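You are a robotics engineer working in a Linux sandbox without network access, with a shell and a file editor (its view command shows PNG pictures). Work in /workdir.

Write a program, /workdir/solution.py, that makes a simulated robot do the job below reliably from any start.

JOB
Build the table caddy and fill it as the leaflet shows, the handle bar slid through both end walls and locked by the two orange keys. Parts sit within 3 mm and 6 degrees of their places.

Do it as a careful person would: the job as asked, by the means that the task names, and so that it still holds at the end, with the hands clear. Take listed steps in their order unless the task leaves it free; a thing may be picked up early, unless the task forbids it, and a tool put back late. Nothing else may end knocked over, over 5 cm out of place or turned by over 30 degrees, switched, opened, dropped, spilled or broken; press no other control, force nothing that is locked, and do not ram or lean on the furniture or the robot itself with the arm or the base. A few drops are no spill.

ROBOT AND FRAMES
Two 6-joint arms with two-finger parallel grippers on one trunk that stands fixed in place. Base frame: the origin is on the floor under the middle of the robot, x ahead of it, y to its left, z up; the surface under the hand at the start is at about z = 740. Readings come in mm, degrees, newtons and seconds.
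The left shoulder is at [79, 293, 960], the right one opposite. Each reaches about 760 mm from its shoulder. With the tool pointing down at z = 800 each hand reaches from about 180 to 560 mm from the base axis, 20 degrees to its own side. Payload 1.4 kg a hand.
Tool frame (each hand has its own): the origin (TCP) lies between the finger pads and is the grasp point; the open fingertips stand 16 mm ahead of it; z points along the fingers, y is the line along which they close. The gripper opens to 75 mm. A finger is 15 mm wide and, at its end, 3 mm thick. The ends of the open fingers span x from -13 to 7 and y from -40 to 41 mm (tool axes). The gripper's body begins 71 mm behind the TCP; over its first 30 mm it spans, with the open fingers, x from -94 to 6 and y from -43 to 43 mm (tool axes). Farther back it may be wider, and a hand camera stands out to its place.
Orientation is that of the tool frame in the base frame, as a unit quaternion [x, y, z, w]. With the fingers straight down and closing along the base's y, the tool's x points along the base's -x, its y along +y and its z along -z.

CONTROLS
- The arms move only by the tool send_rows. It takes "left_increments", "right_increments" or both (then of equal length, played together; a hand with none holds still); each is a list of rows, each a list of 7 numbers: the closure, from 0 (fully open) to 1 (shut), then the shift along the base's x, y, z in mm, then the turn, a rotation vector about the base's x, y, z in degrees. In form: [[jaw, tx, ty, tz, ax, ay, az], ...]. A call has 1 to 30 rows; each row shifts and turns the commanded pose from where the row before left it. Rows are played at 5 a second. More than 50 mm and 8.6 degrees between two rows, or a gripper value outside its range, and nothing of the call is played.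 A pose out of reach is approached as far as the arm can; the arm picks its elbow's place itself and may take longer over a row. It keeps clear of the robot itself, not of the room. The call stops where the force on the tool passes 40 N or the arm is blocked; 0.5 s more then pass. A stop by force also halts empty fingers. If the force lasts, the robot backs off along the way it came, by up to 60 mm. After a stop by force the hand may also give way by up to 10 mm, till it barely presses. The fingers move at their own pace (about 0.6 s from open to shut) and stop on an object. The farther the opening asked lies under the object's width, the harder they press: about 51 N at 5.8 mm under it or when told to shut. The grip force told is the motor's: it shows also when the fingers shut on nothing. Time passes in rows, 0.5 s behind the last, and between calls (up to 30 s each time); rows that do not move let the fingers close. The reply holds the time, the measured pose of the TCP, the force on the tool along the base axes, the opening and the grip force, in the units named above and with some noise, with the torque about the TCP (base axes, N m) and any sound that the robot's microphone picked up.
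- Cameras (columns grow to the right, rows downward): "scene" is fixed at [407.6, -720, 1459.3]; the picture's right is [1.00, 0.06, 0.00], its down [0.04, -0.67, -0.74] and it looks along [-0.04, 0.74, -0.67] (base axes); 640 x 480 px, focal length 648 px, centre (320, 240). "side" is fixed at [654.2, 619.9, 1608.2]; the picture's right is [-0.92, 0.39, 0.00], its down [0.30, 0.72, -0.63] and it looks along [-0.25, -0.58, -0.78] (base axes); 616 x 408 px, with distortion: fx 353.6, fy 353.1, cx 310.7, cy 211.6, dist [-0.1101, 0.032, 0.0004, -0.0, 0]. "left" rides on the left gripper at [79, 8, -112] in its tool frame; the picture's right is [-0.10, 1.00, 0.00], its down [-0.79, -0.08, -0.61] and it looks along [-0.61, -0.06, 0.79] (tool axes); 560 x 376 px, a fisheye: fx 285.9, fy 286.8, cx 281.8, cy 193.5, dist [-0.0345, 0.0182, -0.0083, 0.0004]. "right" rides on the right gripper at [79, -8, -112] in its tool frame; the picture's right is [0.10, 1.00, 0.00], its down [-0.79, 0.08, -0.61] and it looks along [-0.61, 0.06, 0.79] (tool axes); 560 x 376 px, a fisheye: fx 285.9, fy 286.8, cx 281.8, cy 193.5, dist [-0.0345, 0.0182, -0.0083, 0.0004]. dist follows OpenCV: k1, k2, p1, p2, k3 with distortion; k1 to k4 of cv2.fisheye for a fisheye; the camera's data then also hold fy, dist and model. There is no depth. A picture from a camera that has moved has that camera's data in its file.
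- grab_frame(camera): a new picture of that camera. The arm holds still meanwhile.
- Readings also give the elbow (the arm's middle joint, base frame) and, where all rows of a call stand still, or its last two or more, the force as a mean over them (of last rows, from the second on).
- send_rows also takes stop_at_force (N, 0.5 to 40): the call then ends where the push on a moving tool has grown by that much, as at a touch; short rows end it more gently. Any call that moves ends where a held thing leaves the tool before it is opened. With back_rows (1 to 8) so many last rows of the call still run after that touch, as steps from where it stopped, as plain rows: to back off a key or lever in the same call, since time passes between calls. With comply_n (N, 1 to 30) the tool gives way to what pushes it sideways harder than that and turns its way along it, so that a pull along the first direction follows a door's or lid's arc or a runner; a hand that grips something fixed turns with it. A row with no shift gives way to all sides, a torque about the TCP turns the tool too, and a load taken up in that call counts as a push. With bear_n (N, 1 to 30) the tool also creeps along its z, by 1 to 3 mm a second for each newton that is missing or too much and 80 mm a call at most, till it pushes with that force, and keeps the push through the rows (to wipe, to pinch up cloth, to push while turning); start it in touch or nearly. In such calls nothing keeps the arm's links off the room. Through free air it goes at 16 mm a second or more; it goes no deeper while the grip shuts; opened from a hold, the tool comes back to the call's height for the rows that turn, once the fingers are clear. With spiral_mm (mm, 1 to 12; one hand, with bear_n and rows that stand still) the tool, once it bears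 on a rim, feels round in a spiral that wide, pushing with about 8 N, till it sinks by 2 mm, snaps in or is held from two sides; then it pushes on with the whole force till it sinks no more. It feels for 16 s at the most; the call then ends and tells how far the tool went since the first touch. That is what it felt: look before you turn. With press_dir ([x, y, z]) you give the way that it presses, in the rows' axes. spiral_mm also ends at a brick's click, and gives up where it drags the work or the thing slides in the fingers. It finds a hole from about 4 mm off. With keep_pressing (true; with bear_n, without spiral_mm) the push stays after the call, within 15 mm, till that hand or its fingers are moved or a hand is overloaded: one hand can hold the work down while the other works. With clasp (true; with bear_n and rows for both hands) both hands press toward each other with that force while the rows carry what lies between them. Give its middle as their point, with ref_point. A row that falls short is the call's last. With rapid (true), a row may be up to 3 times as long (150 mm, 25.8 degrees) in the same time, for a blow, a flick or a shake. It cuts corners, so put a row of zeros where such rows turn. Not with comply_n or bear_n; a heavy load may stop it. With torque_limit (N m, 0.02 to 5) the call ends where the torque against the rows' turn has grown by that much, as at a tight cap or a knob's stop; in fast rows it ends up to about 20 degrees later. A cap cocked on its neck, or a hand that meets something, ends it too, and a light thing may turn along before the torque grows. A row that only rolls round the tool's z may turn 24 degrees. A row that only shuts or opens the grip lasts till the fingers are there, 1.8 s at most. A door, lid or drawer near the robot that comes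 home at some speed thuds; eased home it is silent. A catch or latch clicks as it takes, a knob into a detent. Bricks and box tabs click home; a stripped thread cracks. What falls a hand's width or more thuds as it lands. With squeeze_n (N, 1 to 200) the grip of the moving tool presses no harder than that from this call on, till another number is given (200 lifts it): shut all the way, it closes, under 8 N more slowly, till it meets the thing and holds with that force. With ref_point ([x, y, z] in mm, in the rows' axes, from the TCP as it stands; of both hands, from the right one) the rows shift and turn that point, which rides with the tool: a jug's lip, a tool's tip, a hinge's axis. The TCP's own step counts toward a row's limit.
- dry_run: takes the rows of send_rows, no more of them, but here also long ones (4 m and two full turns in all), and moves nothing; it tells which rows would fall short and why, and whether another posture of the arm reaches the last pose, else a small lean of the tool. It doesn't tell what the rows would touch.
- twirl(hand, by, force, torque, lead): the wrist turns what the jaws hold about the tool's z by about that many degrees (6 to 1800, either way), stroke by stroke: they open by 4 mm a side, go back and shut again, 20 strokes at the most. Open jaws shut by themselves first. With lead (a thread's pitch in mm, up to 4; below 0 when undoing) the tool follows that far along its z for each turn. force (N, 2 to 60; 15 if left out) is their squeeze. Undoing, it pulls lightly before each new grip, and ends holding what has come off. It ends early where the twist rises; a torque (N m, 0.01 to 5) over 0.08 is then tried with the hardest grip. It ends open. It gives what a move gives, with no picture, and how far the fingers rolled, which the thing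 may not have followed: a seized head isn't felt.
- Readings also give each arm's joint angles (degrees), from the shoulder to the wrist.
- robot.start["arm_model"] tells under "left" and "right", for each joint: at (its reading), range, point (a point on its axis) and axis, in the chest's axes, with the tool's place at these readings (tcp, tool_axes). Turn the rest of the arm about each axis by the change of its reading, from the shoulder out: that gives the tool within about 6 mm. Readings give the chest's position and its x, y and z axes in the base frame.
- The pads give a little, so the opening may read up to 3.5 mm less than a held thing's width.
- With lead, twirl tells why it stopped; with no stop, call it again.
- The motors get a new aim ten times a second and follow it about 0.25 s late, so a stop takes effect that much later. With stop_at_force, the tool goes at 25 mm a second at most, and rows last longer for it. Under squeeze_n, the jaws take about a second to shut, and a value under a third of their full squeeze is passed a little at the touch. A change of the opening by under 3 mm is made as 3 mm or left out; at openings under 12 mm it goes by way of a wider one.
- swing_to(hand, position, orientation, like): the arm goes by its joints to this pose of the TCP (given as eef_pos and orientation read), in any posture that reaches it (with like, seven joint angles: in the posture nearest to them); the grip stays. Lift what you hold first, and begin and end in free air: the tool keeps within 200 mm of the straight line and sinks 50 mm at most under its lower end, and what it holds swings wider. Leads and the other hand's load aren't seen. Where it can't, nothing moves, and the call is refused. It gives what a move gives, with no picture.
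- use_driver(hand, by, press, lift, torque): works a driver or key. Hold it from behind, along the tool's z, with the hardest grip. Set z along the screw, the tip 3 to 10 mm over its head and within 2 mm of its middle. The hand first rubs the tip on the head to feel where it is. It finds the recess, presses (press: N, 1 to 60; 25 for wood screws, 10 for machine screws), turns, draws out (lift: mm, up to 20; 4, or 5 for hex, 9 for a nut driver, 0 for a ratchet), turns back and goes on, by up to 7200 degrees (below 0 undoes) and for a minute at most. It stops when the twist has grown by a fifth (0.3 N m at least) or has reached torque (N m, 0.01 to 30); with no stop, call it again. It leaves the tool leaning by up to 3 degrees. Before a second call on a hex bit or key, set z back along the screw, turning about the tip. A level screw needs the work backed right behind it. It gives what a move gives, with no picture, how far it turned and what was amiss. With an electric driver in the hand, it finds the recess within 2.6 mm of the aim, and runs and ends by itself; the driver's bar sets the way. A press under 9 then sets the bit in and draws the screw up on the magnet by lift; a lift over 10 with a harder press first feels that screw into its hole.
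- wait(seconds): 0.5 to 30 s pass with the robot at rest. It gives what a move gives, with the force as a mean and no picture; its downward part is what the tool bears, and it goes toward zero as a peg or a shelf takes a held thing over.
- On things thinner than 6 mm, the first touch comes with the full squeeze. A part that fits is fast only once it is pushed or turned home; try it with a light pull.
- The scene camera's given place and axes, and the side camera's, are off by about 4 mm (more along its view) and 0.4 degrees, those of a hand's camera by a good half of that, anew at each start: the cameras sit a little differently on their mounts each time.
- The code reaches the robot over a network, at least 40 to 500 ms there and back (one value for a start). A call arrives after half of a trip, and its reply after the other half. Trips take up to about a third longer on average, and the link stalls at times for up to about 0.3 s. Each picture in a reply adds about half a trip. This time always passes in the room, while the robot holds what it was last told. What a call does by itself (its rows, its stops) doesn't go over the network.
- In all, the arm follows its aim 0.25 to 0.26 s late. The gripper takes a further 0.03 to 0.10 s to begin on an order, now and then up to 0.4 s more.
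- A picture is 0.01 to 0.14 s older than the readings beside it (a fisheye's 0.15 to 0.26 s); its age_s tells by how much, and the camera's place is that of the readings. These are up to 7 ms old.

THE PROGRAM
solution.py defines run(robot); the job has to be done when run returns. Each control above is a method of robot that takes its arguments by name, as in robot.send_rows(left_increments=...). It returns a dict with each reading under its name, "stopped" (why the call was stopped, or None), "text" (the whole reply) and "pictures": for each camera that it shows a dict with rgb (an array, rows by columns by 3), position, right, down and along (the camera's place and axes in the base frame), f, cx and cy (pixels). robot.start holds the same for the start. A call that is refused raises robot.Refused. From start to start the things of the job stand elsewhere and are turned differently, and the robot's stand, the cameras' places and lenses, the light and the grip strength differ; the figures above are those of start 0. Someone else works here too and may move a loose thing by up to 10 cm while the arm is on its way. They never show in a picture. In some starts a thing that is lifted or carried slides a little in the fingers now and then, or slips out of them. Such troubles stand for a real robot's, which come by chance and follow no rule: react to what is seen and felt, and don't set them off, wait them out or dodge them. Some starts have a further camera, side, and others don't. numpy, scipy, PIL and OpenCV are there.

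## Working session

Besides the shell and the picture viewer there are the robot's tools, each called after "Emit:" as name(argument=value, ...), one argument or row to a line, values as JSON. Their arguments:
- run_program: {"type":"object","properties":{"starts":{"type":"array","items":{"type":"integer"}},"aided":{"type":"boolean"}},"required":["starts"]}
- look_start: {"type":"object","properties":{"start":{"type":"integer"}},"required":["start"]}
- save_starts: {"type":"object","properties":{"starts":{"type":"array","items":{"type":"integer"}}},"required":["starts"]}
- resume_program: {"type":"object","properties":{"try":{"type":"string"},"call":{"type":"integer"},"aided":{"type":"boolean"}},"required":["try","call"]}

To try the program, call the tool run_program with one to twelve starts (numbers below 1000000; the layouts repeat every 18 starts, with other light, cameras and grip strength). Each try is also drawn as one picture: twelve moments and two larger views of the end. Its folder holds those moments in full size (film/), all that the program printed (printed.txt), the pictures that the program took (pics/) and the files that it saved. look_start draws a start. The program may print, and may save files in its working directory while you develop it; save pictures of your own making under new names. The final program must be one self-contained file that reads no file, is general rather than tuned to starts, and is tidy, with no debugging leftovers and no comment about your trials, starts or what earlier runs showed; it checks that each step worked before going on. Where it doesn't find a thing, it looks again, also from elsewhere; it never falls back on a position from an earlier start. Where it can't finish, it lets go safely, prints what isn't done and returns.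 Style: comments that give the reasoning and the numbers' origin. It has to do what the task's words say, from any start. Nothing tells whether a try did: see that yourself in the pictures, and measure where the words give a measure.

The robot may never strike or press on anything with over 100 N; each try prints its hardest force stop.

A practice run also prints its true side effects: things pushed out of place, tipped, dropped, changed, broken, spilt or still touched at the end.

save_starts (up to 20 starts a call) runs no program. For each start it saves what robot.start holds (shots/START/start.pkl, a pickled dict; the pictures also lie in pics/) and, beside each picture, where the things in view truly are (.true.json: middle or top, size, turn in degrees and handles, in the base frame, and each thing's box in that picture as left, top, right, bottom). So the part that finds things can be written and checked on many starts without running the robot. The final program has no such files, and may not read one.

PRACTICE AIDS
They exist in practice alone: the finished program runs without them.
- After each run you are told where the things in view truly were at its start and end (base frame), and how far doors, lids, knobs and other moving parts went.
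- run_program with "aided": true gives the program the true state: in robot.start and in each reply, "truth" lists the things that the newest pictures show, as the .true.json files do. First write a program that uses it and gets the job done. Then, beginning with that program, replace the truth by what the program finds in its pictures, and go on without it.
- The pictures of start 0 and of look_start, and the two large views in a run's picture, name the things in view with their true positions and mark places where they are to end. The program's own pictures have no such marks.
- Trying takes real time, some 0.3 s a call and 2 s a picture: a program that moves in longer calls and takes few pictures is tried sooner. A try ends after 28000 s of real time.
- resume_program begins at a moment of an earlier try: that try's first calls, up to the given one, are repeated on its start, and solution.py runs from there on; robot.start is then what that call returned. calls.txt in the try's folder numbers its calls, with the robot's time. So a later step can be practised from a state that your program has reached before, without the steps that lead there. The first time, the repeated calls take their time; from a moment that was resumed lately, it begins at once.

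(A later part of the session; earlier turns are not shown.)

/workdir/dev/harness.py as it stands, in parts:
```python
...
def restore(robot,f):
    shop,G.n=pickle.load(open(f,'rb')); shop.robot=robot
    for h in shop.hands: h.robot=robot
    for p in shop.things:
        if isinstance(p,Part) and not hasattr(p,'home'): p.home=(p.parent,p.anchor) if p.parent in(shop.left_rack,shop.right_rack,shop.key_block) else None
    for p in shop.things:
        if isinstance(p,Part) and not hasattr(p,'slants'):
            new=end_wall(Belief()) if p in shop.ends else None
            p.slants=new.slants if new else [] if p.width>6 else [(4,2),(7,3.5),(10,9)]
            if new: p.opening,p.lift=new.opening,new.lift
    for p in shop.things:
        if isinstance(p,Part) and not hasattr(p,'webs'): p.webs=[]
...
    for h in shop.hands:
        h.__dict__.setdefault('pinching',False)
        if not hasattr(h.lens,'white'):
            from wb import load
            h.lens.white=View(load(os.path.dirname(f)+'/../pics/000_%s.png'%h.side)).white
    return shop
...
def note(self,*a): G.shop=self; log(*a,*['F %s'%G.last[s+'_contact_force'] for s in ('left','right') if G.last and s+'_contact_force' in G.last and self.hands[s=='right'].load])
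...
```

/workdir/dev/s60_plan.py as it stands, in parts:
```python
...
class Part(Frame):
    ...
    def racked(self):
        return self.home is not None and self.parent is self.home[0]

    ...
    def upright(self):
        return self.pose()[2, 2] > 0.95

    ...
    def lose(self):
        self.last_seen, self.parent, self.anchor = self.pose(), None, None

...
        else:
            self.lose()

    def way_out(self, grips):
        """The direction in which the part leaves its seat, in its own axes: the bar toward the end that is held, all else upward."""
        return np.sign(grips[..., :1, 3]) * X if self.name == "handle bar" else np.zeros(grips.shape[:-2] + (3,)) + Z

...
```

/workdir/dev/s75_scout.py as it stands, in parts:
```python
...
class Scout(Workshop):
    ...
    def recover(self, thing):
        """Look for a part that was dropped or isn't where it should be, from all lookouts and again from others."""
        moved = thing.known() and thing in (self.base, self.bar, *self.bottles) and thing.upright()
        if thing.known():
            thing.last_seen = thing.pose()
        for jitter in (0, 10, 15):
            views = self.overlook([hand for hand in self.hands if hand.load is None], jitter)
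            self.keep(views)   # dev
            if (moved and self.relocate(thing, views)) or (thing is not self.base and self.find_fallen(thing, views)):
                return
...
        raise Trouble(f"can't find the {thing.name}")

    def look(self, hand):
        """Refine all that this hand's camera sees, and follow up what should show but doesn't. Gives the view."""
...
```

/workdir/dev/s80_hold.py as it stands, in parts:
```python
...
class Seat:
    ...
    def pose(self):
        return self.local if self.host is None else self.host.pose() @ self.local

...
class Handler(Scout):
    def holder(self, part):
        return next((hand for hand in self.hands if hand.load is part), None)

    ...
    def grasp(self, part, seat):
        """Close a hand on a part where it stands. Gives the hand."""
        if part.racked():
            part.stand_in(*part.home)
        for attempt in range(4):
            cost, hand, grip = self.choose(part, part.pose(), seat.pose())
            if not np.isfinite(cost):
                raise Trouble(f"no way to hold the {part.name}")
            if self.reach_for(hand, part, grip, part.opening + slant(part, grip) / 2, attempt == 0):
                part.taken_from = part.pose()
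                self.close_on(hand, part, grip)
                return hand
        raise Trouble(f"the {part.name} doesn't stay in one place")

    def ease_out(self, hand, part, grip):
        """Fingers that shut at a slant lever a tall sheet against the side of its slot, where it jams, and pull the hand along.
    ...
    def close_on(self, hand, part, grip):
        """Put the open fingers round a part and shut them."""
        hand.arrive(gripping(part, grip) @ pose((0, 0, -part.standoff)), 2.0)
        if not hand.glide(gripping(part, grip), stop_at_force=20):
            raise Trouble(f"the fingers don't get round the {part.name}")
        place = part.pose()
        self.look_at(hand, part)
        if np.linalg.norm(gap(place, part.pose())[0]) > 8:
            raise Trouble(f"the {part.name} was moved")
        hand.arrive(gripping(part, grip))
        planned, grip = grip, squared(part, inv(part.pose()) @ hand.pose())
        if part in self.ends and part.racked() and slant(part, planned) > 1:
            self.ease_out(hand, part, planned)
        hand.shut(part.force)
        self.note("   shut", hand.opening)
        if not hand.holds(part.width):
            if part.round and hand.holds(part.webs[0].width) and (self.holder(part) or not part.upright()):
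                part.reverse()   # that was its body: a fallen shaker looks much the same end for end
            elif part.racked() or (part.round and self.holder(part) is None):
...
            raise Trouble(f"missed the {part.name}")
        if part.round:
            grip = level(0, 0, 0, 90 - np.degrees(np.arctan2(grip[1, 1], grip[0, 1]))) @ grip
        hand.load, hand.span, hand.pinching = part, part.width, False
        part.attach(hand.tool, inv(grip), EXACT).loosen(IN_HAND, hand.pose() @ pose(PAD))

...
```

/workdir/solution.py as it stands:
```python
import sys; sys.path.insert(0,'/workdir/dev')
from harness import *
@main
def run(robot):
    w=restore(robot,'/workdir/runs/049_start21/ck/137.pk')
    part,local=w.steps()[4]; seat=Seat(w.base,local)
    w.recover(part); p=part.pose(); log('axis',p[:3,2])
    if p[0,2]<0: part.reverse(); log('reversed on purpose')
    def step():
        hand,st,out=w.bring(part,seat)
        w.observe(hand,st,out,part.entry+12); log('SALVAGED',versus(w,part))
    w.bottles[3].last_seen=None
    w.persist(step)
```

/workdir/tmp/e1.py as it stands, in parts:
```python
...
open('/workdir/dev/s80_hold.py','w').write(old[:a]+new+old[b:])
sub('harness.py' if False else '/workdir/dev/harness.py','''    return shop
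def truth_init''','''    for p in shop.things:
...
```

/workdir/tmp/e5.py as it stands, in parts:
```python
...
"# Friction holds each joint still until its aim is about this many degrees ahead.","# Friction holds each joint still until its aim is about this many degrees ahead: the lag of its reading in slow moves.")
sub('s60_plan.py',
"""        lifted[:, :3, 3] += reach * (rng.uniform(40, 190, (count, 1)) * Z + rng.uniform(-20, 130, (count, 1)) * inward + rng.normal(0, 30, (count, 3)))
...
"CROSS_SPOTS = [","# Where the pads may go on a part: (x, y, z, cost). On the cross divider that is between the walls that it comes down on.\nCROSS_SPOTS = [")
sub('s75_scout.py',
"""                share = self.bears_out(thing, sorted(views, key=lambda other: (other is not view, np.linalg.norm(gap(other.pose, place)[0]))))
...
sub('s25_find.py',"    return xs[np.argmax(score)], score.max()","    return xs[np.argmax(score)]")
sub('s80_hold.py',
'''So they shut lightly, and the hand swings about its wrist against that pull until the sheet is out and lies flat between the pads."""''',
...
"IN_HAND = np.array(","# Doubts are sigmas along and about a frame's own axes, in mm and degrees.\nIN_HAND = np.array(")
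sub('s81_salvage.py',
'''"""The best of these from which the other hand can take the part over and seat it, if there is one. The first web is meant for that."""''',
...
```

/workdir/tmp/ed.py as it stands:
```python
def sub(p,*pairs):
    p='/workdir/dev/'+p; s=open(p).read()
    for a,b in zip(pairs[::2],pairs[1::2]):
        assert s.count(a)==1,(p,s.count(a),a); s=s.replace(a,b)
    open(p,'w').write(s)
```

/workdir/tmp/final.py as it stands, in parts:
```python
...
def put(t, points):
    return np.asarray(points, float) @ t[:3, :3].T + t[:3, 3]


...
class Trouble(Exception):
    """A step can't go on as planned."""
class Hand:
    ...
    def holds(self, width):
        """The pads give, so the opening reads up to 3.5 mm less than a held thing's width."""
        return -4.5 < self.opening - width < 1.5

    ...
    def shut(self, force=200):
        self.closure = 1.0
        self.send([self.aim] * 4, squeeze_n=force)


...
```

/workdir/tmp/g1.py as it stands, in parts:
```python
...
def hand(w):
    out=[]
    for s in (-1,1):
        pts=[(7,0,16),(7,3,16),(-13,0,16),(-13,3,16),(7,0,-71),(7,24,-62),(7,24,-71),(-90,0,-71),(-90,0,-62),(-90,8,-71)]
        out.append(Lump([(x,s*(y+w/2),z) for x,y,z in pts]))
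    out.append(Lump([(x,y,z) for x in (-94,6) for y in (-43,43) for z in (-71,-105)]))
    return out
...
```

```bash
cd /workdir; export OMP_NUM_THREADS=1; cat > tmp/e9.py <<'EOF'
import sys; sys.path.insert(0,'tmp')
from ed import sub
sub('s60_plan.py',
'''    def way_out(self, grips):''',
'''    def missed(self, opening):
        """The fingers didn't get hold of it. If they shut on nothing, what seemed a fallen bottle was something else."""
        if opening < 3 and not self.upright():
            self.not_at.append(put(self.pose(), self.shape.box.mean(0)))
            self.parent = self.anchor = None
        else:
            self.lose()

    def way_out(self, grips):''')
sub('s80_hold.py',
'''            elif part.racked() or (part.round and self.holder(part) is None):
                part.lose()
''',
'''            elif part.racked() or (part.round and self.holder(part) is None):
                part.missed(hand.opening)
''')
sub('s81_salvage.py',
'''        part.taken_from = part.pose()
        hand.shut(part.force)
        self.note("   shut", hand.opening)
        if not hand.holds(web.width):
            raise Trouble(f"missed the {part.name}")
''',
'''        hand.shut(part.force)
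        self.note("   shut", hand.opening)
        if not hand.holds(web.width):
            if part.round:
                part.missed(hand.opening)
            raise Trouble(f"missed the {part.name}")
        part.taken_from = part.pose()
''')
sub('s75_scout.py',
'''                return
        raise Trouble(f"can't find the {thing.name}")
''',
'''                return
        thing.not_at = []   # it is nowhere else, so the fingers may just have missed it
        raise Trouble(f"can't find the {thing.name}")
''')
sub('harness.py',
'''        if isinstance(p,Part) and not hasattr(p,'webs'): p.webs=[]
''',
'''        if isinstance(p,Part) and not hasattr(p,'webs'): p.webs=[]
        if isinstance(p,Part) and not hasattr(p,'not_at'): p.not_at=[]
''')
EOF
python tmp/e9.py; grep -n "self.base = \|self.base," dev/s70_shop.py | head; grep -n "class Bottle" -A32 dev/s10_shapes.py; python tmp/build.py
```

```text
59:        self.base = Part(belief, "base", BASE, 75 - PITCH - 3.15, [(x - 2, 68.7, 2, 0) for x in (-28, 28)], 25, 0, 0, (8, 0, -10, -20, -30))
76:        self.things = [self.left_rack, self.right_rack, self.key_block, self.cradle, self.base, *self.walls, self.cross,
126:class Bottle(Shape):
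127-    """A stack of convex round pieces, each given by (radius, height) pairs. The second is the cap."""
128-
129-    def __init__(self, profiles, paint):
130-        self.profiles, self.paint = profiles, paint
131-        ring = np.radians(np.arange(0, 360, 15))
132-        self.pieces = [Lump([(r * np.cos(a), r * np.sin(a), z) for r, z in profile for a in ring], paint) for profile in profiles]
133-        self.marks = np.vstack([piece.outline_marks(4.0) for piece in self.pieces])
134-        self.wrap_up(np.vstack([piece.corners for piece in self.pieces]))
135-
136-    def cast(self, eye, rays):
137-        far = np.min([piece.cast(eye, rays)[0] for piece in self.pieces], 0)
138-        return far, np.where(np.isfinite(far), self.paint, NOTHING)
139-
140-    def distance(self, points):
141-        radius, height = np.hypot(points[:, 0], points[:, 1]), points[:, 2]
142-        beyond = np.array([[radius - max(r for r, _ in profile), np.maximum(profile[0][1] - height, height - profile[-1][1])]
143-                           for profile in self.profiles])
144-        return (np.linalg.norm(np.maximum(beyond, 0), axis=1) + np.minimum(beyond.max(1), 0)).min(0)
145-
146-
147-class Balls(Shape):
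148-    """An arm, as far as it hides things."""
149-
150-    def __init__(self, centres, radii):
151-        self.centres, self.radii = centres, radii
152-
153-    def cast(self, eye, rays):
154-        along = rays @ (self.centres - eye).T
155-        inside = self.radii ** 2 - np.sum((self.centres - eye) ** 2, 1) + along ** 2
156-        enter = along - np.sqrt(np.maximum(inside, 0))
157-        far = np.where((inside > 0) & (enter > 0), enter, np.inf).min(1)
158-        return far, np.where(np.isfinite(far), HIDDEN, NOTHING)
used once: ['run']
2856 lines; longest 140 ; over 140: 0
```

```bash
cd /workdir; cat dev/s70_shop.py; cat tmp/full.py
```

```text
from s60_plan import *
import copy

# ---------------------------------------------------------------- the robot at its table

REST = np.array([10.0, -22, 88, 97, 0, 0])   # drawn back and up, out of the other arm's way
# Where the pads may go on a part: (x, y, z, cost). On the cross divider that is between the walls that it comes down on.
CROSS_SPOTS = [(side * x, 0, z, x / 60 + (z - 34) / 15) for x, z in ((15, 34), (22, 34), (34, 34), (24, 39), (31, 39)) for side in (1, -1)]
# The higher spots on the bar are for when it lies on the table.
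BAR_SPOTS = [(side * x, 0, z, (x - 78) / 15 + 1.5 * (z - 0.5)) for x, z in ((78, 0.5), (83, 0.5), (80, 3.5)) for side in (1, -1)]


def notched(part, height):
    """The web between a sheet's end and its outer notch is 10.8 mm wide; opened to 15 mm, a finger is in the notch's middle."""
    return part.with_web(10.8, 15, [(65.5, height)])


def tabbed(belief, name, shape):
    return notched(Part(belief, name, shape, 6, [(0, 0, 21, 0), (-12, 0, 26, 0.3), (12, 0, 26, 0.3)], 42, 22, 13), 38)


def end_wall(belief):
    spots = [(0, 0, 113, 0)] + [(side * x, 0, z, cost) for x, z, cost in ((17, 103, 0.2), (32, 82, 0.6), (48, 58, 1.2)) for side in (1, -1)]
    part = Part(belief, "end wall", END_WALL, 6, spots, 48, 28, 80)
    part.opening = 30   # its top may lean by 9 mm in the rack
    part.slants = [(tilt, 2 + tilt / 4) for tilt in (7, 10, 13, 16)]
    return notched(part, 10)


def bottle(belief, name, profiles, paint):
    """Bottles are held by their caps, which stay above the walls; one that lies on its side may be taken by its body first."""
    (radius, low), (_, high) = profiles[1][:2]
    part = Part(belief, name, Bottle(profiles, paint), 2 * radius, [(0, 0, (low + high) / 2 + 1.7, 0)], 40, 15, 48, range(-45, 46, 9), 20)
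    part.webs = [Web(42, 62, [spin @ pose((-8, 0, 28), rot(Y, 90)) for spin in part.turns])]
    return part


def orange_key(belief):
    """A fallen key is pinched across its stem; if that is hemmed in, it is first moved by its head or from end to end."""
    part = Part(belief, "key", KEY, 6, [(0, 0, 20, 0)], 28, 26, 27)
    return part.with_web(7, 17, [(0, -11)]).with_web(20, 30, [(0, 19)]).with_web(47, 57, [(0, 6.5)], 0)


def placed(things):
    return [(thing.shape, thing.pose()) for thing in things]


class Workshop:
    def __init__(self, robot):
        self.robot, self.belief = robot, Belief()
        belief, self.rng = self.belief, self.belief.rng
        self.hands = [Hand(robot, belief, side) for side in ("left", "right")]
        self.cameras = {hand.side: hand.camera for hand in self.hands}
        mount = np.array([4, 4, 7, 0.4, 0.4, 0.4])   # as stated for the scene camera
        self.cameras["scene"] = Frame(belief).attach(None, View(robot.start["pictures"]["scene"]).told, mount)
        self.left_rack, self.right_rack = Frame(belief, "left rack", LEFT_RACK), Frame(belief, "right rack", RIGHT_RACK)
        self.key_block, self.cradle = Frame(belief, "key block", KEY_BLOCK), Frame(belief, "cradle", CRADLE)
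        # The base is pinched between its edge and an outer slot, in which one fingertip then stands 3.5 mm deep or more.
        self.base = Part(belief, "base", BASE, 75 - PITCH - 3.15, [(x - 2, 68.7, 2, 0) for x in (-28, 28)], 25, 0, 0, (8, 0, -10, -20, -30))
        self.base.opening = 22
        self.walls = [tabbed(belief, "side wall", SIDE_WALL), tabbed(belief, "tabbed divider", DIVIDER),
                      tabbed(belief, "side wall", SIDE_WALL)]
        self.cross = notched(Part(belief, "cross divider", CROSS, 6, CROSS_SPOTS, 32, 24, 48), 10)
        self.ends = [end_wall(belief), end_wall(belief)]
        self.bottles = [bottle(belief, "salt shaker", SHAKER, WHITE), bottle(belief, "pepper shaker", SHAKER, BLACK),
                        bottle(belief, "sauce bottle", SQUEEZER, RED), bottle(belief, "mustard bottle", SQUEEZER, YELLOW)]
        self.bar = Part(belief, "handle bar", BAR, 16, BAR_SPOTS, 30, 25, 148).with_web(16, 28, [(0, 0), (40, 0), (75, 0)], 0)
        self.keys = [orange_key(belief), orange_key(belief)]
        # The racks' slots are 45 mm apart and 12 mm deep, the key block's holes 44 mm apart.
        for sheet, y in zip(self.walls, (-45, 0, 45)):
            sheet.stand_in(self.left_rack, level(0, y, 0))
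        for sheet, y in zip([self.cross] + self.ends, (-45, 0, 45)):
            sheet.stand_in(self.right_rack, level(0, y, -12))
        for part, y in zip(self.keys, (-22, 22)):
            part.stand_in(self.key_block, level(0, y, 0))
        self.things = [self.left_rack, self.right_rack, self.key_block, self.cradle, self.base, *self.walls, self.cross,
                       *self.ends, *self.bottles, self.bar, *self.keys]

    def partner(self, hand):
        return self.hands[hand is self.hands[0]]

    def bodies(self, but=()):
        return placed(thing for thing in self.things if thing.known() and thing not in but)

    def obstacles(self, but=(), reach=0.0):
        """The leaflet stands just behind the racks, except where a thing to be reached shows that it doesn't."""
        if not self.right_rack.known():
            return [(UNSEEN, np.eye(4)), (BACKDROP, pose((560, 0, TABLE)))]
        x, y = self.right_rack.pose()[:2, 3]
        return self.bodies(but) + [(BACKDROP, pose((max(x + 82, reach + 35), 0, TABLE))), (NEIGHBOURS, pose((0, y, TABLE)))]

    def robot_bodies(self):
        links = [(Balls(centres[0], radii), np.eye(4)) for centres, radii in (hand.balls(hand.q, BODY_BALLS[-3:]) for hand in self.hands)]
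        return links + [body for hand in self.hands for body in hand_bodies(hand.pose(), hand.opening)]

    def occluders(self, but):
        return self.bodies(but) + self.robot_bodies()

    def picture(self, name):
        readings = self.robot.wait(seconds=0.5)   # the joints creep for a moment, and the picture is older than the readings
        first = next((hand.lens for hand in self.hands if hand.side == name), None)
        view = View(self.robot.grab_frame(camera=name)["pictures"][name], first)
        view.readings, view.camera = readings, self.cameras[name]
        self.recall(view)
        return view

    def recall(self, view):
        """Set the arms' model to the moment of this picture."""
        for hand in self.hands:
            hand.read(view.readings)
        view.pose = view.camera.pose()

    def refine(self, view, things=None):
        """Fit all known things in a picture. Gives each visible thing's support."""
        self.recall(view)
        support = self.belief.fit(view, view.camera, [thing for thing in things or self.things if thing.known()], self.occluders)
        view.support.update(support)
        return support

    def sight_fingertips(self, hand, view):
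        for tip, side in zip(hand.tips, (1, -1)):
            tip.attach(hand.tool, pose((0, side * hand.opening / 2, 0)), np.array([0.1, 0.15, 0.1, 0, 0, 0]))
        return self.belief.settle(view, hand.camera, hand.tips, lambda things: [])

    # ------------------------------------------------ planned moves

    def balls_of(self, hand):
        return hand_balls(hand.opening) if hand.load is None else hand.load.balls(inv(hand.load.local()), hand.span)

    def swept(self, hand, q=None):
        centres, radii = hand.balls(hand.q if q is None else q, self.balls_of(hand))
        return centres.reshape(-1, 3), np.tile(radii, len(centres))

    def travel(self, hand, goal):
        """Travel to these angles if there is a free way as the other arm stands. True if there was."""
        other, load = self.partner(hand), hand.load
        if np.abs(other.q - REST).max() > 3 and between(*self.swept(hand, goal), *self.swept(other)) < 25:
            return False
        reach = hand.arm.place(np.array([hand.q, goal]))[0][:, 0, 3].max()
        upright = load.local()[:3, 2] if load is not None and load.round and load.upright() else None
        way = plan_way(hand, hand.q, goal, self.balls_of(hand), self.obstacles([load], reach), self.swept(other), self.rng, upright)
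        if way:
            hand.travel(way)
        return bool(way)

    def go(self, hand, goal):
        """Travel to these angles. The other arm draws back if it has to, and if this one hems it in, this one draws back first."""
        other = self.partner(hand)
        if hand.chain.margin(goal).min() < 0.5:
            raise Trouble(f"the {hand.side} hand can't reach")
        if self.travel(hand, goal):
            return
        if not self.travel(other, REST) and self.travel(hand, REST):
            self.travel(other, REST)
        if not self.travel(hand, goal):
            raise Trouble(f"no free way for the {hand.side} hand")

    def viewpoints(self, hand, target, bodies, keep_off, count=5000):
        """Random arm poses that are free and have the target in the clear part of the picture, above the fingertips."""
        rng = self.rng
        off, side = np.radians(rng.uniform(6, 45, count)), np.radians(rng.uniform(-30, 30, count))
        spot = hand.camera.local()[:3, 3] + rng.uniform(180, 340, (count, 1)) * np.c_[
            -np.sin(off) * np.cos(side), np.sin(side), np.cos(off) * np.cos(side)]
        azimuth = np.degrees(np.arctan2(*(target - hand.chain.root)[1::-1]))
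        tools = hand.chain.place(rng.uniform([azimuth - 30, 0, 90, 10, -65, -105], [azimuth + 30, 0, 90, 115, 65, 105], (count, 6)))[0]
        tools[:, :3, 3] = target - np.einsum("nij,nj->ni", tools[:, :3, :3], spot)
        q = hand.arm.solve(tools)
        q = q[hand.chain.margin(q).min(1) > 6]
        big = keep_off[1] > 20
        q = q[arm_room(hand, q, BODY_BALLS[-4:-2], [], (keep_off[0][big], keep_off[1][big])) > 12]   # a quick first sieve
        return q[arm_room(hand, q, hand_balls(hand.opening), bodies, keep_off) > 18]

    def insight(self, hand, tool, first, second, rest, spot):
        """What a picture from this tool pose would tell about the first bodies against the second, as an inverse covariance at `spot`."""
        view = copy.copy(hand.lens)
        view.pose = tool @ hand.camera.local()
        edges = view.edges(first + second + rest + hand_bodies(tool, hand.opening), len(first + second))
        rows = np.sum(view.slopes(edges["point"]) * edges["normal"][:, :, None], 1) @ twists(pose(spot))
        own = edges["body"] < len(first)
        return np.linalg.inv(sum(np.linalg.inv(part.T @ part + 0.02 * np.eye(6)) for part in (rows[own], rows[~own])))

    def vantage(self, hand, target, doubt, keep_off):
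        """Bring a hand's camera to the view of the target that leaves the least doubt(tool pose), clear of the balls `keep_off`."""
        other = self.partner(hand)
        bodies, balls = self.obstacles([other.load]), hand_balls(hand.opening)
        options = self.viewpoints(hand, target, bodies, keep_off)
        eyes = (hand.arm.place(options)[0] @ hand.camera.local())[:, :3, 3] - target
        options = options[np.argsort(np.linalg.norm(eyes, axis=1) + 0.5 * eyes[:, 2] + self.rng.uniform(0, 90, len(eyes)))[:28]]
        if arm_room(hand, hand.q, balls, bodies, keep_off)[0] > 7 and np.linalg.norm(hand.pose()[:3, 3] - target) < 300:
            options = np.vstack([options, hand.q])
        costs = [doubt(hand.arm.place(q)[0]) * (1 if np.array_equal(q, hand.q) else 1.2 + np.abs(q - hand.q).max() / 600) for q in options]
        for q in options[np.argsort(costs)[:6]]:
            if np.array_equal(q, hand.q):
                return
            way = plan_way(hand, hand.q, q, balls, bodies, self.swept(other), self.rng)
            if way:
                return hand.travel(way)
        if not self.travel(hand, REST):
            raise Trouble(f"the {hand.side} hand can't get out of the way")

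    def watch(self, worker, tools, spot, out, targets):
        """Bring the other hand's camera to where it best shows the worker's load (with the tool at tools[0]) against the targets.

        It keeps clear of the worker at all these tool poses. What counts is the fit at `spot`, across the direction `out`."""
        hand, load = self.partner(worker), worker.load
        held, seen, rest = [(load.shape, tools[0] @ load.local())], placed(targets), self.bodies([load, *targets])
        # The worker's own camera counts for less: it can't see a sheet slide, and of a glossy bottle little but the cap.
        known = self.insight(worker, tools[0], held, seen, rest, spot) * (0.02 if load.round else 0.3) + 0.1 * np.eye(6)
        known[:3, :3] += 4 * load.round * np.outer(tools[0][:3, 1], tools[0][:3, 1])   # the pads centre a cap
        weights = np.r_[1 - 0.6 * out ** 2, np.zeros(3) if load.round else 0.3 + 0.2 * out ** 2]
        rest = rest + hand_bodies(tools[0], worker.opening)

        def doubt(tool):
            return np.sqrt(weights @ np.diag(np.linalg.inv(known + self.insight(hand, tool, held, seen, rest, spot))))

        self.vantage(hand, spot, doubt, self.swept(worker, np.vstack([worker.solve(tools), worker.q])))
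import sys; sys.path.insert(0,'/workdir/dev')
from harness import *
@main
def run(robot):
    B.run(robot)
```

```bash
cd /workdir; export OMP_NUM_THREADS=1; python - <<'EOF'
import sys; sys.path.insert(0,'tmp')
from ed import sub
sub('s60_plan.py','        if opening < 3 and not self.upright():','        if self.round and opening < 3 and not self.upright():')
EOF
python tmp/build.py; (timeout 500 python tmp/fake.py 2 > tmp/o1.txt 2>&1 &  timeout 500 python tmp/fake.py 13 > tmp/o2.txt 2>&1; wait); tail -n 3 tmp/o1.txt tmp/o2.txt; grep -n "dev\b\|note(\|mark(\|trail\|open(\|pickle\|truth" tmp/final.py | head -30; sed -n 1,40p tmp/final.py
```

```text
used once: ['run']
2856 lines; longest 140 ; over 140: 0
==> tmp/o1.txt <==
start 2 ok cpu 70 robot 746 views 244 221 268 215 245 220 237 241 258 230 189 220 183 291
     after survey move base left [325.  38.] -150

==> tmp/o2.txt <==
start 13 ok cpu 71 robot 719 views 271 303 341 253 224 237 250 227 243 222 193 188 227 189
     after survey move base left [393.  20.] -75
1243:    def open(self, width):
2035:        hand.open(opening)
2091:            hand.open(part.opening)
2138:            hand.open(max(hand.opening + 8, 14) if hand.closure == 1 else hand.opening)
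2191:        hand.open(hand.span + 8)
2288:        taker.open(part.opening + 8)
2294:        giver.open(giver.span + 4.5)
2524:        hand.open(base.width + 2)
"""Builds the table caddy and fills it as its leaflet shows.

The parts fit with 0.2 mm of play, while the arms' readings are some millimetres and degrees off. So one Kalman
filter holds the arms' errors, the cameras' mounts and the poses of all things, and is corrected by fitting the
things' drawn edges to each picture. One hand carries a part while the camera of the other watches it go in.

Order: survey the table; drag the base to where both arms can work on it; side walls and dividers; bottles;
end walls; handle bar; keys. Each step is checked in pictures, and is begun afresh after trouble.
"""
import copy

import cv2
import numpy as np
from scipy import fft
from scipy.sparse.csgraph import dijkstra
from scipy.spatial import ConvexHull
from scipy.spatial.transform import Rotation


# ---------------------------------------------------------------- poses (4 x 4, mm; angles in degrees)

X, Y, Z = np.eye(3)
DOWN = np.diag([-1.0, 1.0, -1.0])   # the tool's axes with the fingers straight down


def turn(vector):
    """Rotation matrix of a rotation vector in radians."""
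    angle = np.sqrt(vector[0] ** 2 + vector[1] ** 2 + vector[2] ** 2)
    if angle < 1e-12:
        return np.eye(3)
    x, y, z = vector[0] / angle, vector[1] / angle, vector[2] / angle
    k = np.array([[0, -z, y], [z, 0, -x], [-y, x, 0]])
    return np.eye(3) + np.sin(angle) * k + (1 - np.cos(angle)) * (k @ k)


def rot(axis, degrees):
    return turn(np.radians(degrees) * np.asarray(axis, float))


def rotvec(r):
```

```bash
cd /workdir; cp tmp/final.py solution.py; cp tmp/final.py tmp/final_051.py; mkdir -p tmp/dev_051; cp dev/*.py tmp/dev_051/; md5sum solution.py
```

```text
47216171e3c9f56d03c25ebd3ca262f0  solution.py
```

Emit:
run_program(
  starts=[56,57,58,59],
)

```text
start 56: the program ran to its end; ended at 1032 s after 689 calls; force stops 0; side effects: none; picture: runs/051_start56/film.png
truly, at the start (base frame, mm): caddy base middle [353.0, 31.0, 746.0], turned 130.0 degrees; side wall middle [475.0, 250.0, 778.0], turned -90.0 degrees; side wall middle [565.0, 250.0, 778.0], turned -90.0 degrees; tabbed divider middle [520.0, 250.0, 778.0], turned -90.0 degrees; cross divider middle [475.0, -155.0, 770.0], turned -90.0 degrees; end wall middle [520.0, -155.0, 815.0], turned -90.0 degrees; end wall middle [565.0, -155.0, 815.0], turned -90.0 degrees; handle bar middle [375.0, -130.0, 758.0], turned -90.0 degrees; orange key middle [413.0, -295.0, 770.0], turned -90.0 degrees; orange key middle [457.0, -295.0, 770.0], turned -90.0 degrees; salt shaker middle [546.0, 405.0, 780.0], turned 41.0 degrees; pepper shaker middle [622.0, 245.0, 780.0], turned 137.0 degrees; sauce bottle middle [357.0, 231.0, 791.0], turned 12.0 degrees; mustard bottle middle [398.0, 323.0, 791.0], turned -6.0 degrees
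truly, at the end (base frame, mm): caddy base middle [326.0, 36.0, 746.0], turned -151.0 degrees; side wall middle [353.0, -12.0, 772.0], turned 30.0 degrees; side wall middle [298.0, 85.0, 772.0], turned -150.0 degrees; tabbed divider middle [326.0, 36.0, 772.0], turned 30.0 degrees; cross divider middle [326.0, 36.0, 776.0], turned -61.0 degrees; end wall middle [374.0, 64.0, 821.0], turned -61.0 degrees; end wall middle [277.0, 9.0, 821.0], turned -61.0 degrees; handle bar middle [326.0, 37.0, 877.0], turned 30.0 degrees; orange key middle [381.0, 68.0, 886.0], turned 120.0 degrees; orange key middle [272.0, 6.0, 886.0], turned 120.0 degrees; salt shaker middle [315.0, -1.0, 792.0], turned -4.0 degrees; pepper shaker middle [364.0, 26.0, 792.0], turned 152.0 degrees; sauce bottle middle [287.0, 47.0, 803.0], turned -33.0 degrees; mustard bottle middle [337.0, 75.0, 803.0], turned -21.0 degrees; red letter v middle [415.0, -540.0, 783.0], turned -90.0 degrees
The caddy is built and filled.

start 57: the program ran to its end; ended at 1087 s after 685 calls; force stops 0; side effects: none; picture: runs/051_start57/film.png
truly, at the start (base frame, mm): caddy base middle [480.0, 111.0, 746.0], turned -34.0 degrees; side wall middle [525.0, 300.0, 778.0], turned -90.0 degrees; side wall middle [615.0, 300.0, 778.0], turned -90.0 degrees; tabbed divider middle [570.0, 300.0, 778.0], turned -90.0 degrees; cross divider middle [525.0, -105.0, 770.0], turned -90.0 degrees; end wall middle [570.0, -105.0, 815.0], turned -90.0 degrees; end wall middle [615.0, -105.0, 815.0], turned -90.0 degrees; handle bar middle [425.0, -80.0, 758.0], turned -90.0 degrees; orange key middle [463.0, -245.0, 770.0], turned -90.0 degrees; orange key middle [507.0, -245.0, 770.0],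 turned -90.0 degrees; salt shaker middle [652.0, 84.0, 780.0], turned 158.0 degrees; pepper shaker middle [417.0, 509.0, 780.0], turned 44.0 degrees; sauce bottle middle [627.0, 473.0, 791.0], turned -154.0 degrees; mustard bottle middle [433.0, 304.0, 791.0], turned -62.0 degrees; red letter v middle [465.0, -490.0, 783.0], turned -90.0 degrees; red letter s middle [465.0, -550.0, 783.0], turned -90.0 degrees
truly, at the end (base frame, mm): caddy base middle [380.0, 96.0, 746.0], turned -45.0 degrees; side wall middle [340.0, 57.0, 772.0], turned -45.0 degrees; side wall middle [419.0, 136.0, 772.0], turned -45.0 degrees; tabbed divider middle [380.0, 96.0, 772.0], turned -45.0 degrees; cross divider middle [380.0, 96.0, 776.0], turned -135.0 degrees; end wall middle [420.0, 57.0, 821.0], turned -135.0 degrees; end wall middle [340.0, 135.0, 821.0], turned -135.0 degrees; handle bar middle [380.0, 95.0, 877.0], turned -45.0 degrees; orange key middle [425.0, 51.0, 886.0], turned 46.0 degrees; orange key middle [336.0, 139.0, 886.0], turned 45.0 degrees; salt shaker middle [340.0, 96.0, 792.0], turned 82.0 degrees; pepper shaker middle [380.0, 56.0, 792.0], turned 13.0 degrees; sauce bottle middle [379.0, 136.0, 803.0], turned -138.0 degrees; mustard bottle middle [420.0, 96.0, 803.0], turned -47.0 degrees; red letter v middle [465.0, -490.0, 783.0], turned -90.0 degrees
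The caddy is built and filled.

start 58: the program ran to its end; ended at 1220 s after 709 calls; force stops 0; side effects: none; picture: runs/051_start58/film.png
truly, at the start (base frame, mm): caddy base middle [339.0, 6.0, 746.0], turned 180.0 degrees; side wall middle [425.0, 200.0, 778.0], turned -90.0 degrees; side wall middle [515.0, 200.0, 778.0], turned -90.0 degrees; tabbed divider middle [470.0, 200.0, 778.0], turned -90.0 degrees; cross divider middle [425.0, -205.0, 770.0], turned -90.0 degrees; end wall middle [470.0, -205.0, 815.0], turned -90.0 degrees; end wall middle [515.0, -205.0, 815.0], turned -90.0 degrees; handle bar middle [325.0, -180.0, 758.0], turned -90.0 degrees; orange key middle [363.0, -345.0, 770.0], turned -90.0 degrees; orange key middle [407.0, -345.0, 770.0], turned -90.0 degrees; salt shaker middle [255.0, 154.0, 780.0], turned 157.0 degrees; pepper shaker middle [354.0, 388.0, 780.0], turned 112.0 degrees; sauce bottle middle [256.0, 274.0, 791.0], turned 112.0 degrees; mustard bottle middle [429.0, 376.0, 791.0], turned -60.0 degrees
truly, at the end (base frame, mm): caddy base middle [330.0, 8.0, 746.0], turned 179.0 degrees; side wall middle [331.0, 64.0, 772.0], turned -1.0 degrees; side wall middle [329.0, -48.0, 772.0], turned -1.0 degrees; tabbed divider middle [330.0, 8.0, 772.0], turned -1.0 degrees; cross divider middle [330.0, 8.0, 776.0], turned -91.0 degrees; end wall middle [274.0, 8.0, 821.0], turned -91.0 degrees; end wall middle [386.0, 8.0, 821.0], turned -91.0 degrees; handle bar middle [331.0, 8.0, 877.0], turned 180.0 degrees; orange key middle [394.0, 8.0, 886.0], turned 90.0 degrees; orange key middle [268.0, 8.0, 886.0], turned 90.0 degrees; salt shaker middle [358.0, 35.0, 792.0], turned -100.0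 degrees; pepper shaker middle [303.0, 36.0, 792.0], turned 126.0 degrees; sauce bottle middle [356.0, -20.0, 803.0], turned -24.0 degrees; mustard bottle middle [301.0, -20.0, 803.0], turned -137.0 degrees; red letter v middle [365.0, -590.0, 783.0], turned -90.0 degrees
The caddy is built and filled.

start 59: the program ran to its end; ended at 1206 s after 718 calls; force stops 0; side effects: none; picture: runs/051_start59/film.png
truly, at the start (base frame, mm): caddy base middle [488.0, 89.0, 746.0], turned 88.0 degrees; side wall middle [425.0, 300.0, 778.0], turned -90.0 degrees; side wall middle [515.0, 300.0, 778.0], turned -90.0 degrees; tabbed divider middle [470.0, 300.0, 778.0], turned -90.0 degrees; cross divider middle [425.0, -105.0, 770.0], turned -90.0 degrees; end wall middle [470.0, -105.0, 815.0], turned -90.0 degrees; end wall middle [515.0, -105.0, 815.0], turned -90.0 degrees; handle bar middle [325.0, -80.0, 758.0], turned -90.0 degrees; orange key middle [363.0, -245.0, 770.0], turned -90.0 degrees; orange key middle [407.0, -245.0, 770.0], turned -90.0 degrees; salt shaker middle [319.0, 196.0, 780.0], turned 36.0 degrees; pepper shaker middle [288.0, 388.0, 780.0], turned 34.0 degrees; sauce bottle middle [323.0, 79.0, 791.0], turned -144.0 degrees; mustard bottle middle [345.0, 312.0, 791.0], turned 61.0 degrees; red letter v middle [365.0, -490.0, 783.0], turned -90.0 degrees; red letter i middle [425.0, -490.0, 783.0], turned -90.0 degrees
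truly, at the end (base frame, mm): caddy base middle [284.0, 105.0, 746.0], turned 179.0 degrees; side wall middle [283.0, 49.0, 772.0], turned -1.0 degrees; side wall middle [285.0, 161.0, 772.0], turned -1.0 degrees; tabbed divider middle [284.0, 105.0, 772.0], turned -1.0 degrees; cross divider middle [284.0, 105.0, 776.0], turned -91.0 degrees; end wall middle [340.0, 104.0, 821.0], turned -91.0 degrees; end wall middle [228.0, 105.0, 821.0], turned -91.0 degrees; handle bar middle [284.0, 105.0, 877.0], turned -1.0 degrees; orange key middle [347.0, 104.0, 886.0], turned 89.0 degrees; orange key middle [221.0, 106.0, 886.0], turned -91.0 degrees; salt shaker middle [256.0, 79.0, 792.0], turned 36.0 degrees; pepper shaker middle [313.0, 76.0, 792.0], turned 31.0 degrees; sauce bottle middle [257.0, 133.0, 803.0], turned 169.0 degrees; mustard bottle middle [312.0, 133.0, 803.0], turned 106.0 degrees; red letter v middle [365.0, -490.0, 783.0], turned -90.0 degrees; red letter i middle [425.0, -490.0, 783.0], turned -90.0 degrees
The caddy is built and filled.
```

```bash
cd /workdir; cat > tmp/j051.txt <<'EOF'
56: 326 36 746 -151; 353 -12 772 30; 298 85 772 -150; 326 36 772 30; 326 36 776 -61; 374 64 821 -61; 277 9 821 -61; 326 37 877 30; 381 68 886 120; 272 6 886 120; 315 -1 792 -4; 364 26 792 152; 287 47 803 -33; 337 75 803 -21
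57: 380 96 746 -45; 340 57 772 -45; 419 136 772 -45; 380 96 772 -45; 380 96 776 -135; 420 57 821 -135; 340 135 821 -135; 380 95 877 -45; 425 51 886 46; 336 139 886 45; 340 96 792 82; 380 56 792 13; 379 136 803 -138; 420 96 803 -47
58: 330 8 746 179; 331 64 772 -1; 329 -48 772 -1; 330 8 772 -1; 330 8 776 -91; 274 8 821 -91; 386 8 821 -91; 331 8 877 180; 394 8 886 90; 268 8 886 90; 358 35 792 -100; 303 36 792 126; 356 -20 803 -24; 301 -20 803 -137
59: 284 105 746 179; 283 49 772 -1; 285 161 772 -1; 284 105 772 -1; 284 105 776 -91; 340 104 821 -91; 228 105 821 -91; 284 105 877 -1; 347 104 886 89; 221 106 886 -91; 256 79 792 36; 313 76 792 31; 257 133 803 169; 312 133 803 106
EOF
python tmp/judge.py tmp/j051.txt; cat tmp/judge.py
```

```text
56 OK   13 parts, worst 1.4 mm 1 deg | key 1.4
57 OK   13 parts, worst 1.7 mm 1 deg | hand 1.2 key 1.7
58 OK   13 parts, worst 1.6 mm 1 deg | key 1.6 key 1.4 sauc 1.6
59 OK   13 parts, worst 1.6 mm 0 deg | salt 1.6 pepp 1.6
"""python tmp/judge.py FILE...: each line holds 'name middle [x, y, z], turned a degrees; ...' (or short: name x y z a;). Offsets of all parts in the base's axes."""
import sys,re,numpy as np
def R(a): a=np.radians(a); return np.array([[np.cos(a),-np.sin(a)],[np.sin(a),np.cos(a)]])
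def wrap(a,p): return (a+p/2)%p-p/2
SEATS={'side':[(0,56,772,0),(0,-56,772,0)],'tabb':[(0,0,772,0)],'cros':[(0,0,776,90)],'end':[(56,0,821,90),(-56,0,821,90)],'hand':[(0,0,877,0)],'key':[(62.8,0,886,90),(-62.8,0,886,90)],
 'salt':[(-28,-28,792,None)],'pepp':[(28,-28,792,None)],'sauc':[(-28,28,803,None)],'must':[(28,28,803,None)]}
def judge(line):
    T=[]
    if 'base' not in line: line=';'.join(k+' '+v for k,v in zip('base side side tabb cros end end hand key key salt pepp sauc must'.split(),line.split(':')[-1].split(';')))
    for item in line.split(';'):
        n=re.findall(r'-?\d+\.?\d*',item.split(':')[-1])
        k=next((k for k in ['base']+list(SEATS) if k in item.split(':')[-1]),None)
        if k and len(n)>=4: T.append((k,np.array(n[:4],float)))
    b=next(v for k,v in T if k=='base'); best=None
    for flip in(0,180):
        c,yaw=b[:2].copy(),b[3]+flip
        for it in range(2):
            rows=[]
            for k,v in T:
                if k=='base': continue
                p=(v[:2]-c)@R(yaw); s=min(SEATS[k],key=lambda s:np.hypot(*(p-s[:2])))
                rows.append((k,np.r_[p-s[:2],v[2]-s[2]],0 if s[3] is None else wrap(v[3]-yaw-s[3],180),np.array(s[:2])))
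            if it==0:   # the rounding of the base's own numbers is evened out by the snug walls
                f=[r for r in rows if r[0] in('side','tabb','cros') and np.abs(r[1]).max()<2]
                if f: c=c+R(yaw)@(np.sum([r[1][:2] for r in f],0)/(len(f)+1))
        worst=max(np.linalg.norm(r[1]) for r in rows); tot=sum(np.linalg.norm(r[1]) for r in rows)
        if best is None or tot<best[2]: best=(worst,rows,tot)
    worst,rows,_=best; ang=max(abs(r[2]) for r in rows)
    return '%s %d parts, worst %.1f mm %.0f deg | '%('OK  ' if worst<=3 and ang<=6 and len(rows)==13 else 'FAIL',len(rows),worst,ang)+' '.join('%s %.1f'%(r[0],np.linalg.norm(r[1])) for r in rows if np.linalg.norm(r[1])>1.2)
if __name__=='__main__':
    for f in sys.argv[1:]:
        for line in open(f):
            if ';' in line: print(line.split(':')[0][:12] if ':' in line else f,judge(line))
```

View /workdir/runs/051_start57/film.png

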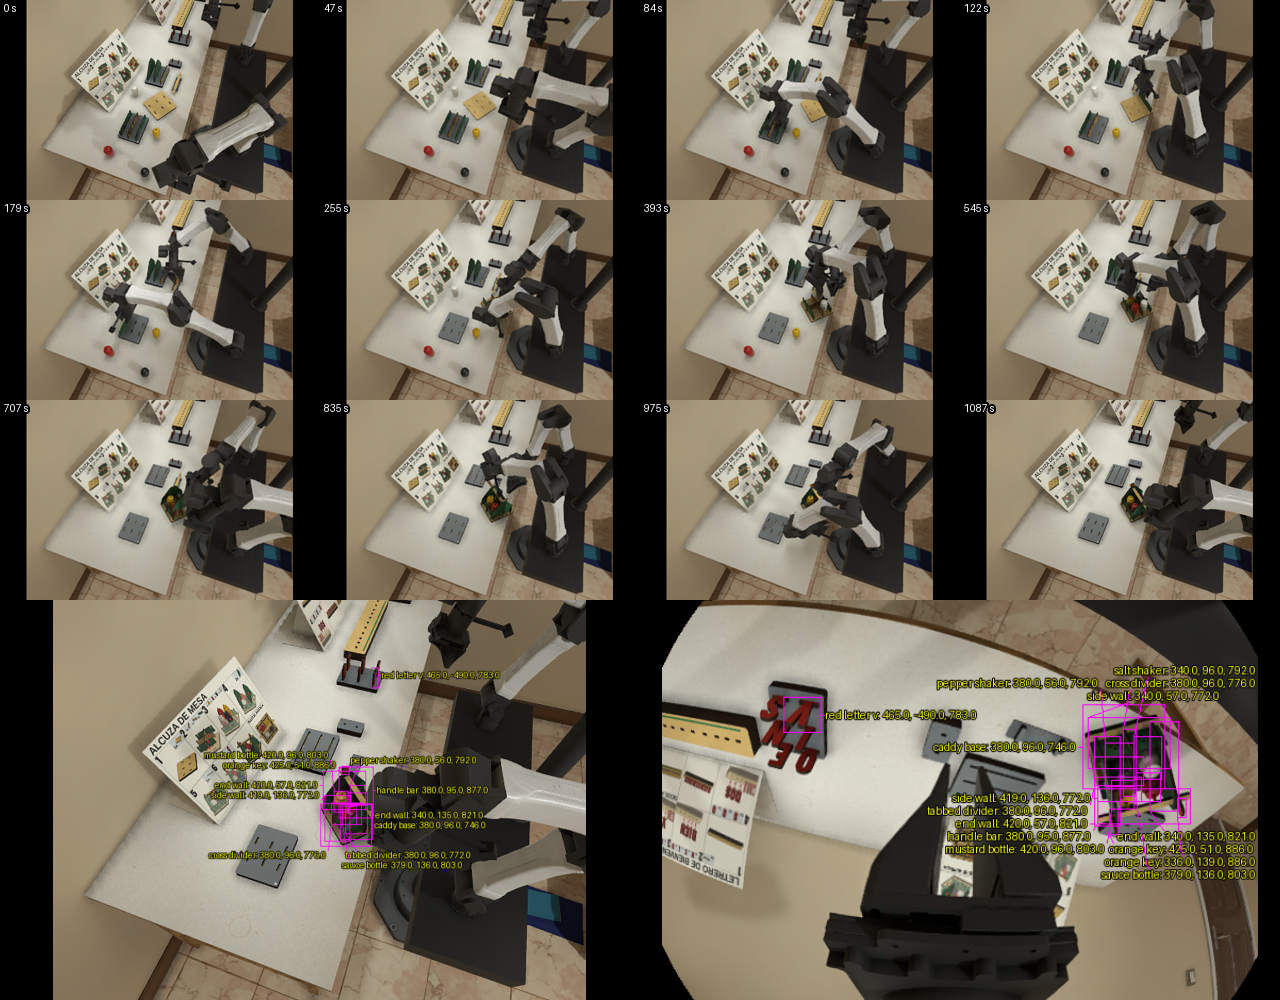

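```bash
cd /workdir; ls -la --time-style=full-iso runs/051_start5*/film.png runs/051_start56/; md5sum solution.py; cat runs/051_start5*/printed.txt; df -h /workdir | tail -1
```

```text
-rw-r--r-- 1 agent agent 1566978 1970-01-01 00:00:00.000000000 +0000 runs/051_start56/film.png
-rw-r--r-- 1 agent agent 1440237 1970-01-01 00:00:00.000000000 +0000 runs/051_start57/film.png
-rw-r--r-- 1 agent agent 1574832 1970-01-01 00:00:00.000000000 +0000 runs/051_start58/film.png
-rw-r--r-- 1 agent agent 1591145 1970-01-01 00:00:00.000000000 +0000 runs/051_start59/film.png

runs/051_start56/:
total 1744
drwxr-xr-x   4 agent agent    4096 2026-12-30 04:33:52.441196245 +0000 .
drwxr-xr-x 109 agent agent    4096 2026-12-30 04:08:23.881131773 +0000 ..
-rw-r--r--   1 agent agent   14287 1970-01-01 00:00:00.000000000 +0000 calls.txt
drwxr-xr-x   2 agent agent    4096 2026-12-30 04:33:52.057196229 +0000 film
-rw-r--r--   1 agent agent 1566978 1970-01-01 00:00:00.000000000 +0000 film.png
drwxr-xr-x   2 agent agent   20480 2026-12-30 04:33:21.418543632 +0000 pics
-rw-r--r--   1 agent agent      31 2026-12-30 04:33:22.453194980 +0000 printed.txt
-rw-r--r--   1 agent agent  157806 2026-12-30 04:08:23.780366629 +0000 solution.py
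47216171e3c9f56d03c25ebd3ca262f0  solution.py
The caddy is built and filled.
The caddy is built and filled.
The caddy is built and filled.
The caddy is built and filled.
/dev/vda        252G   20G   62G  24% /
```

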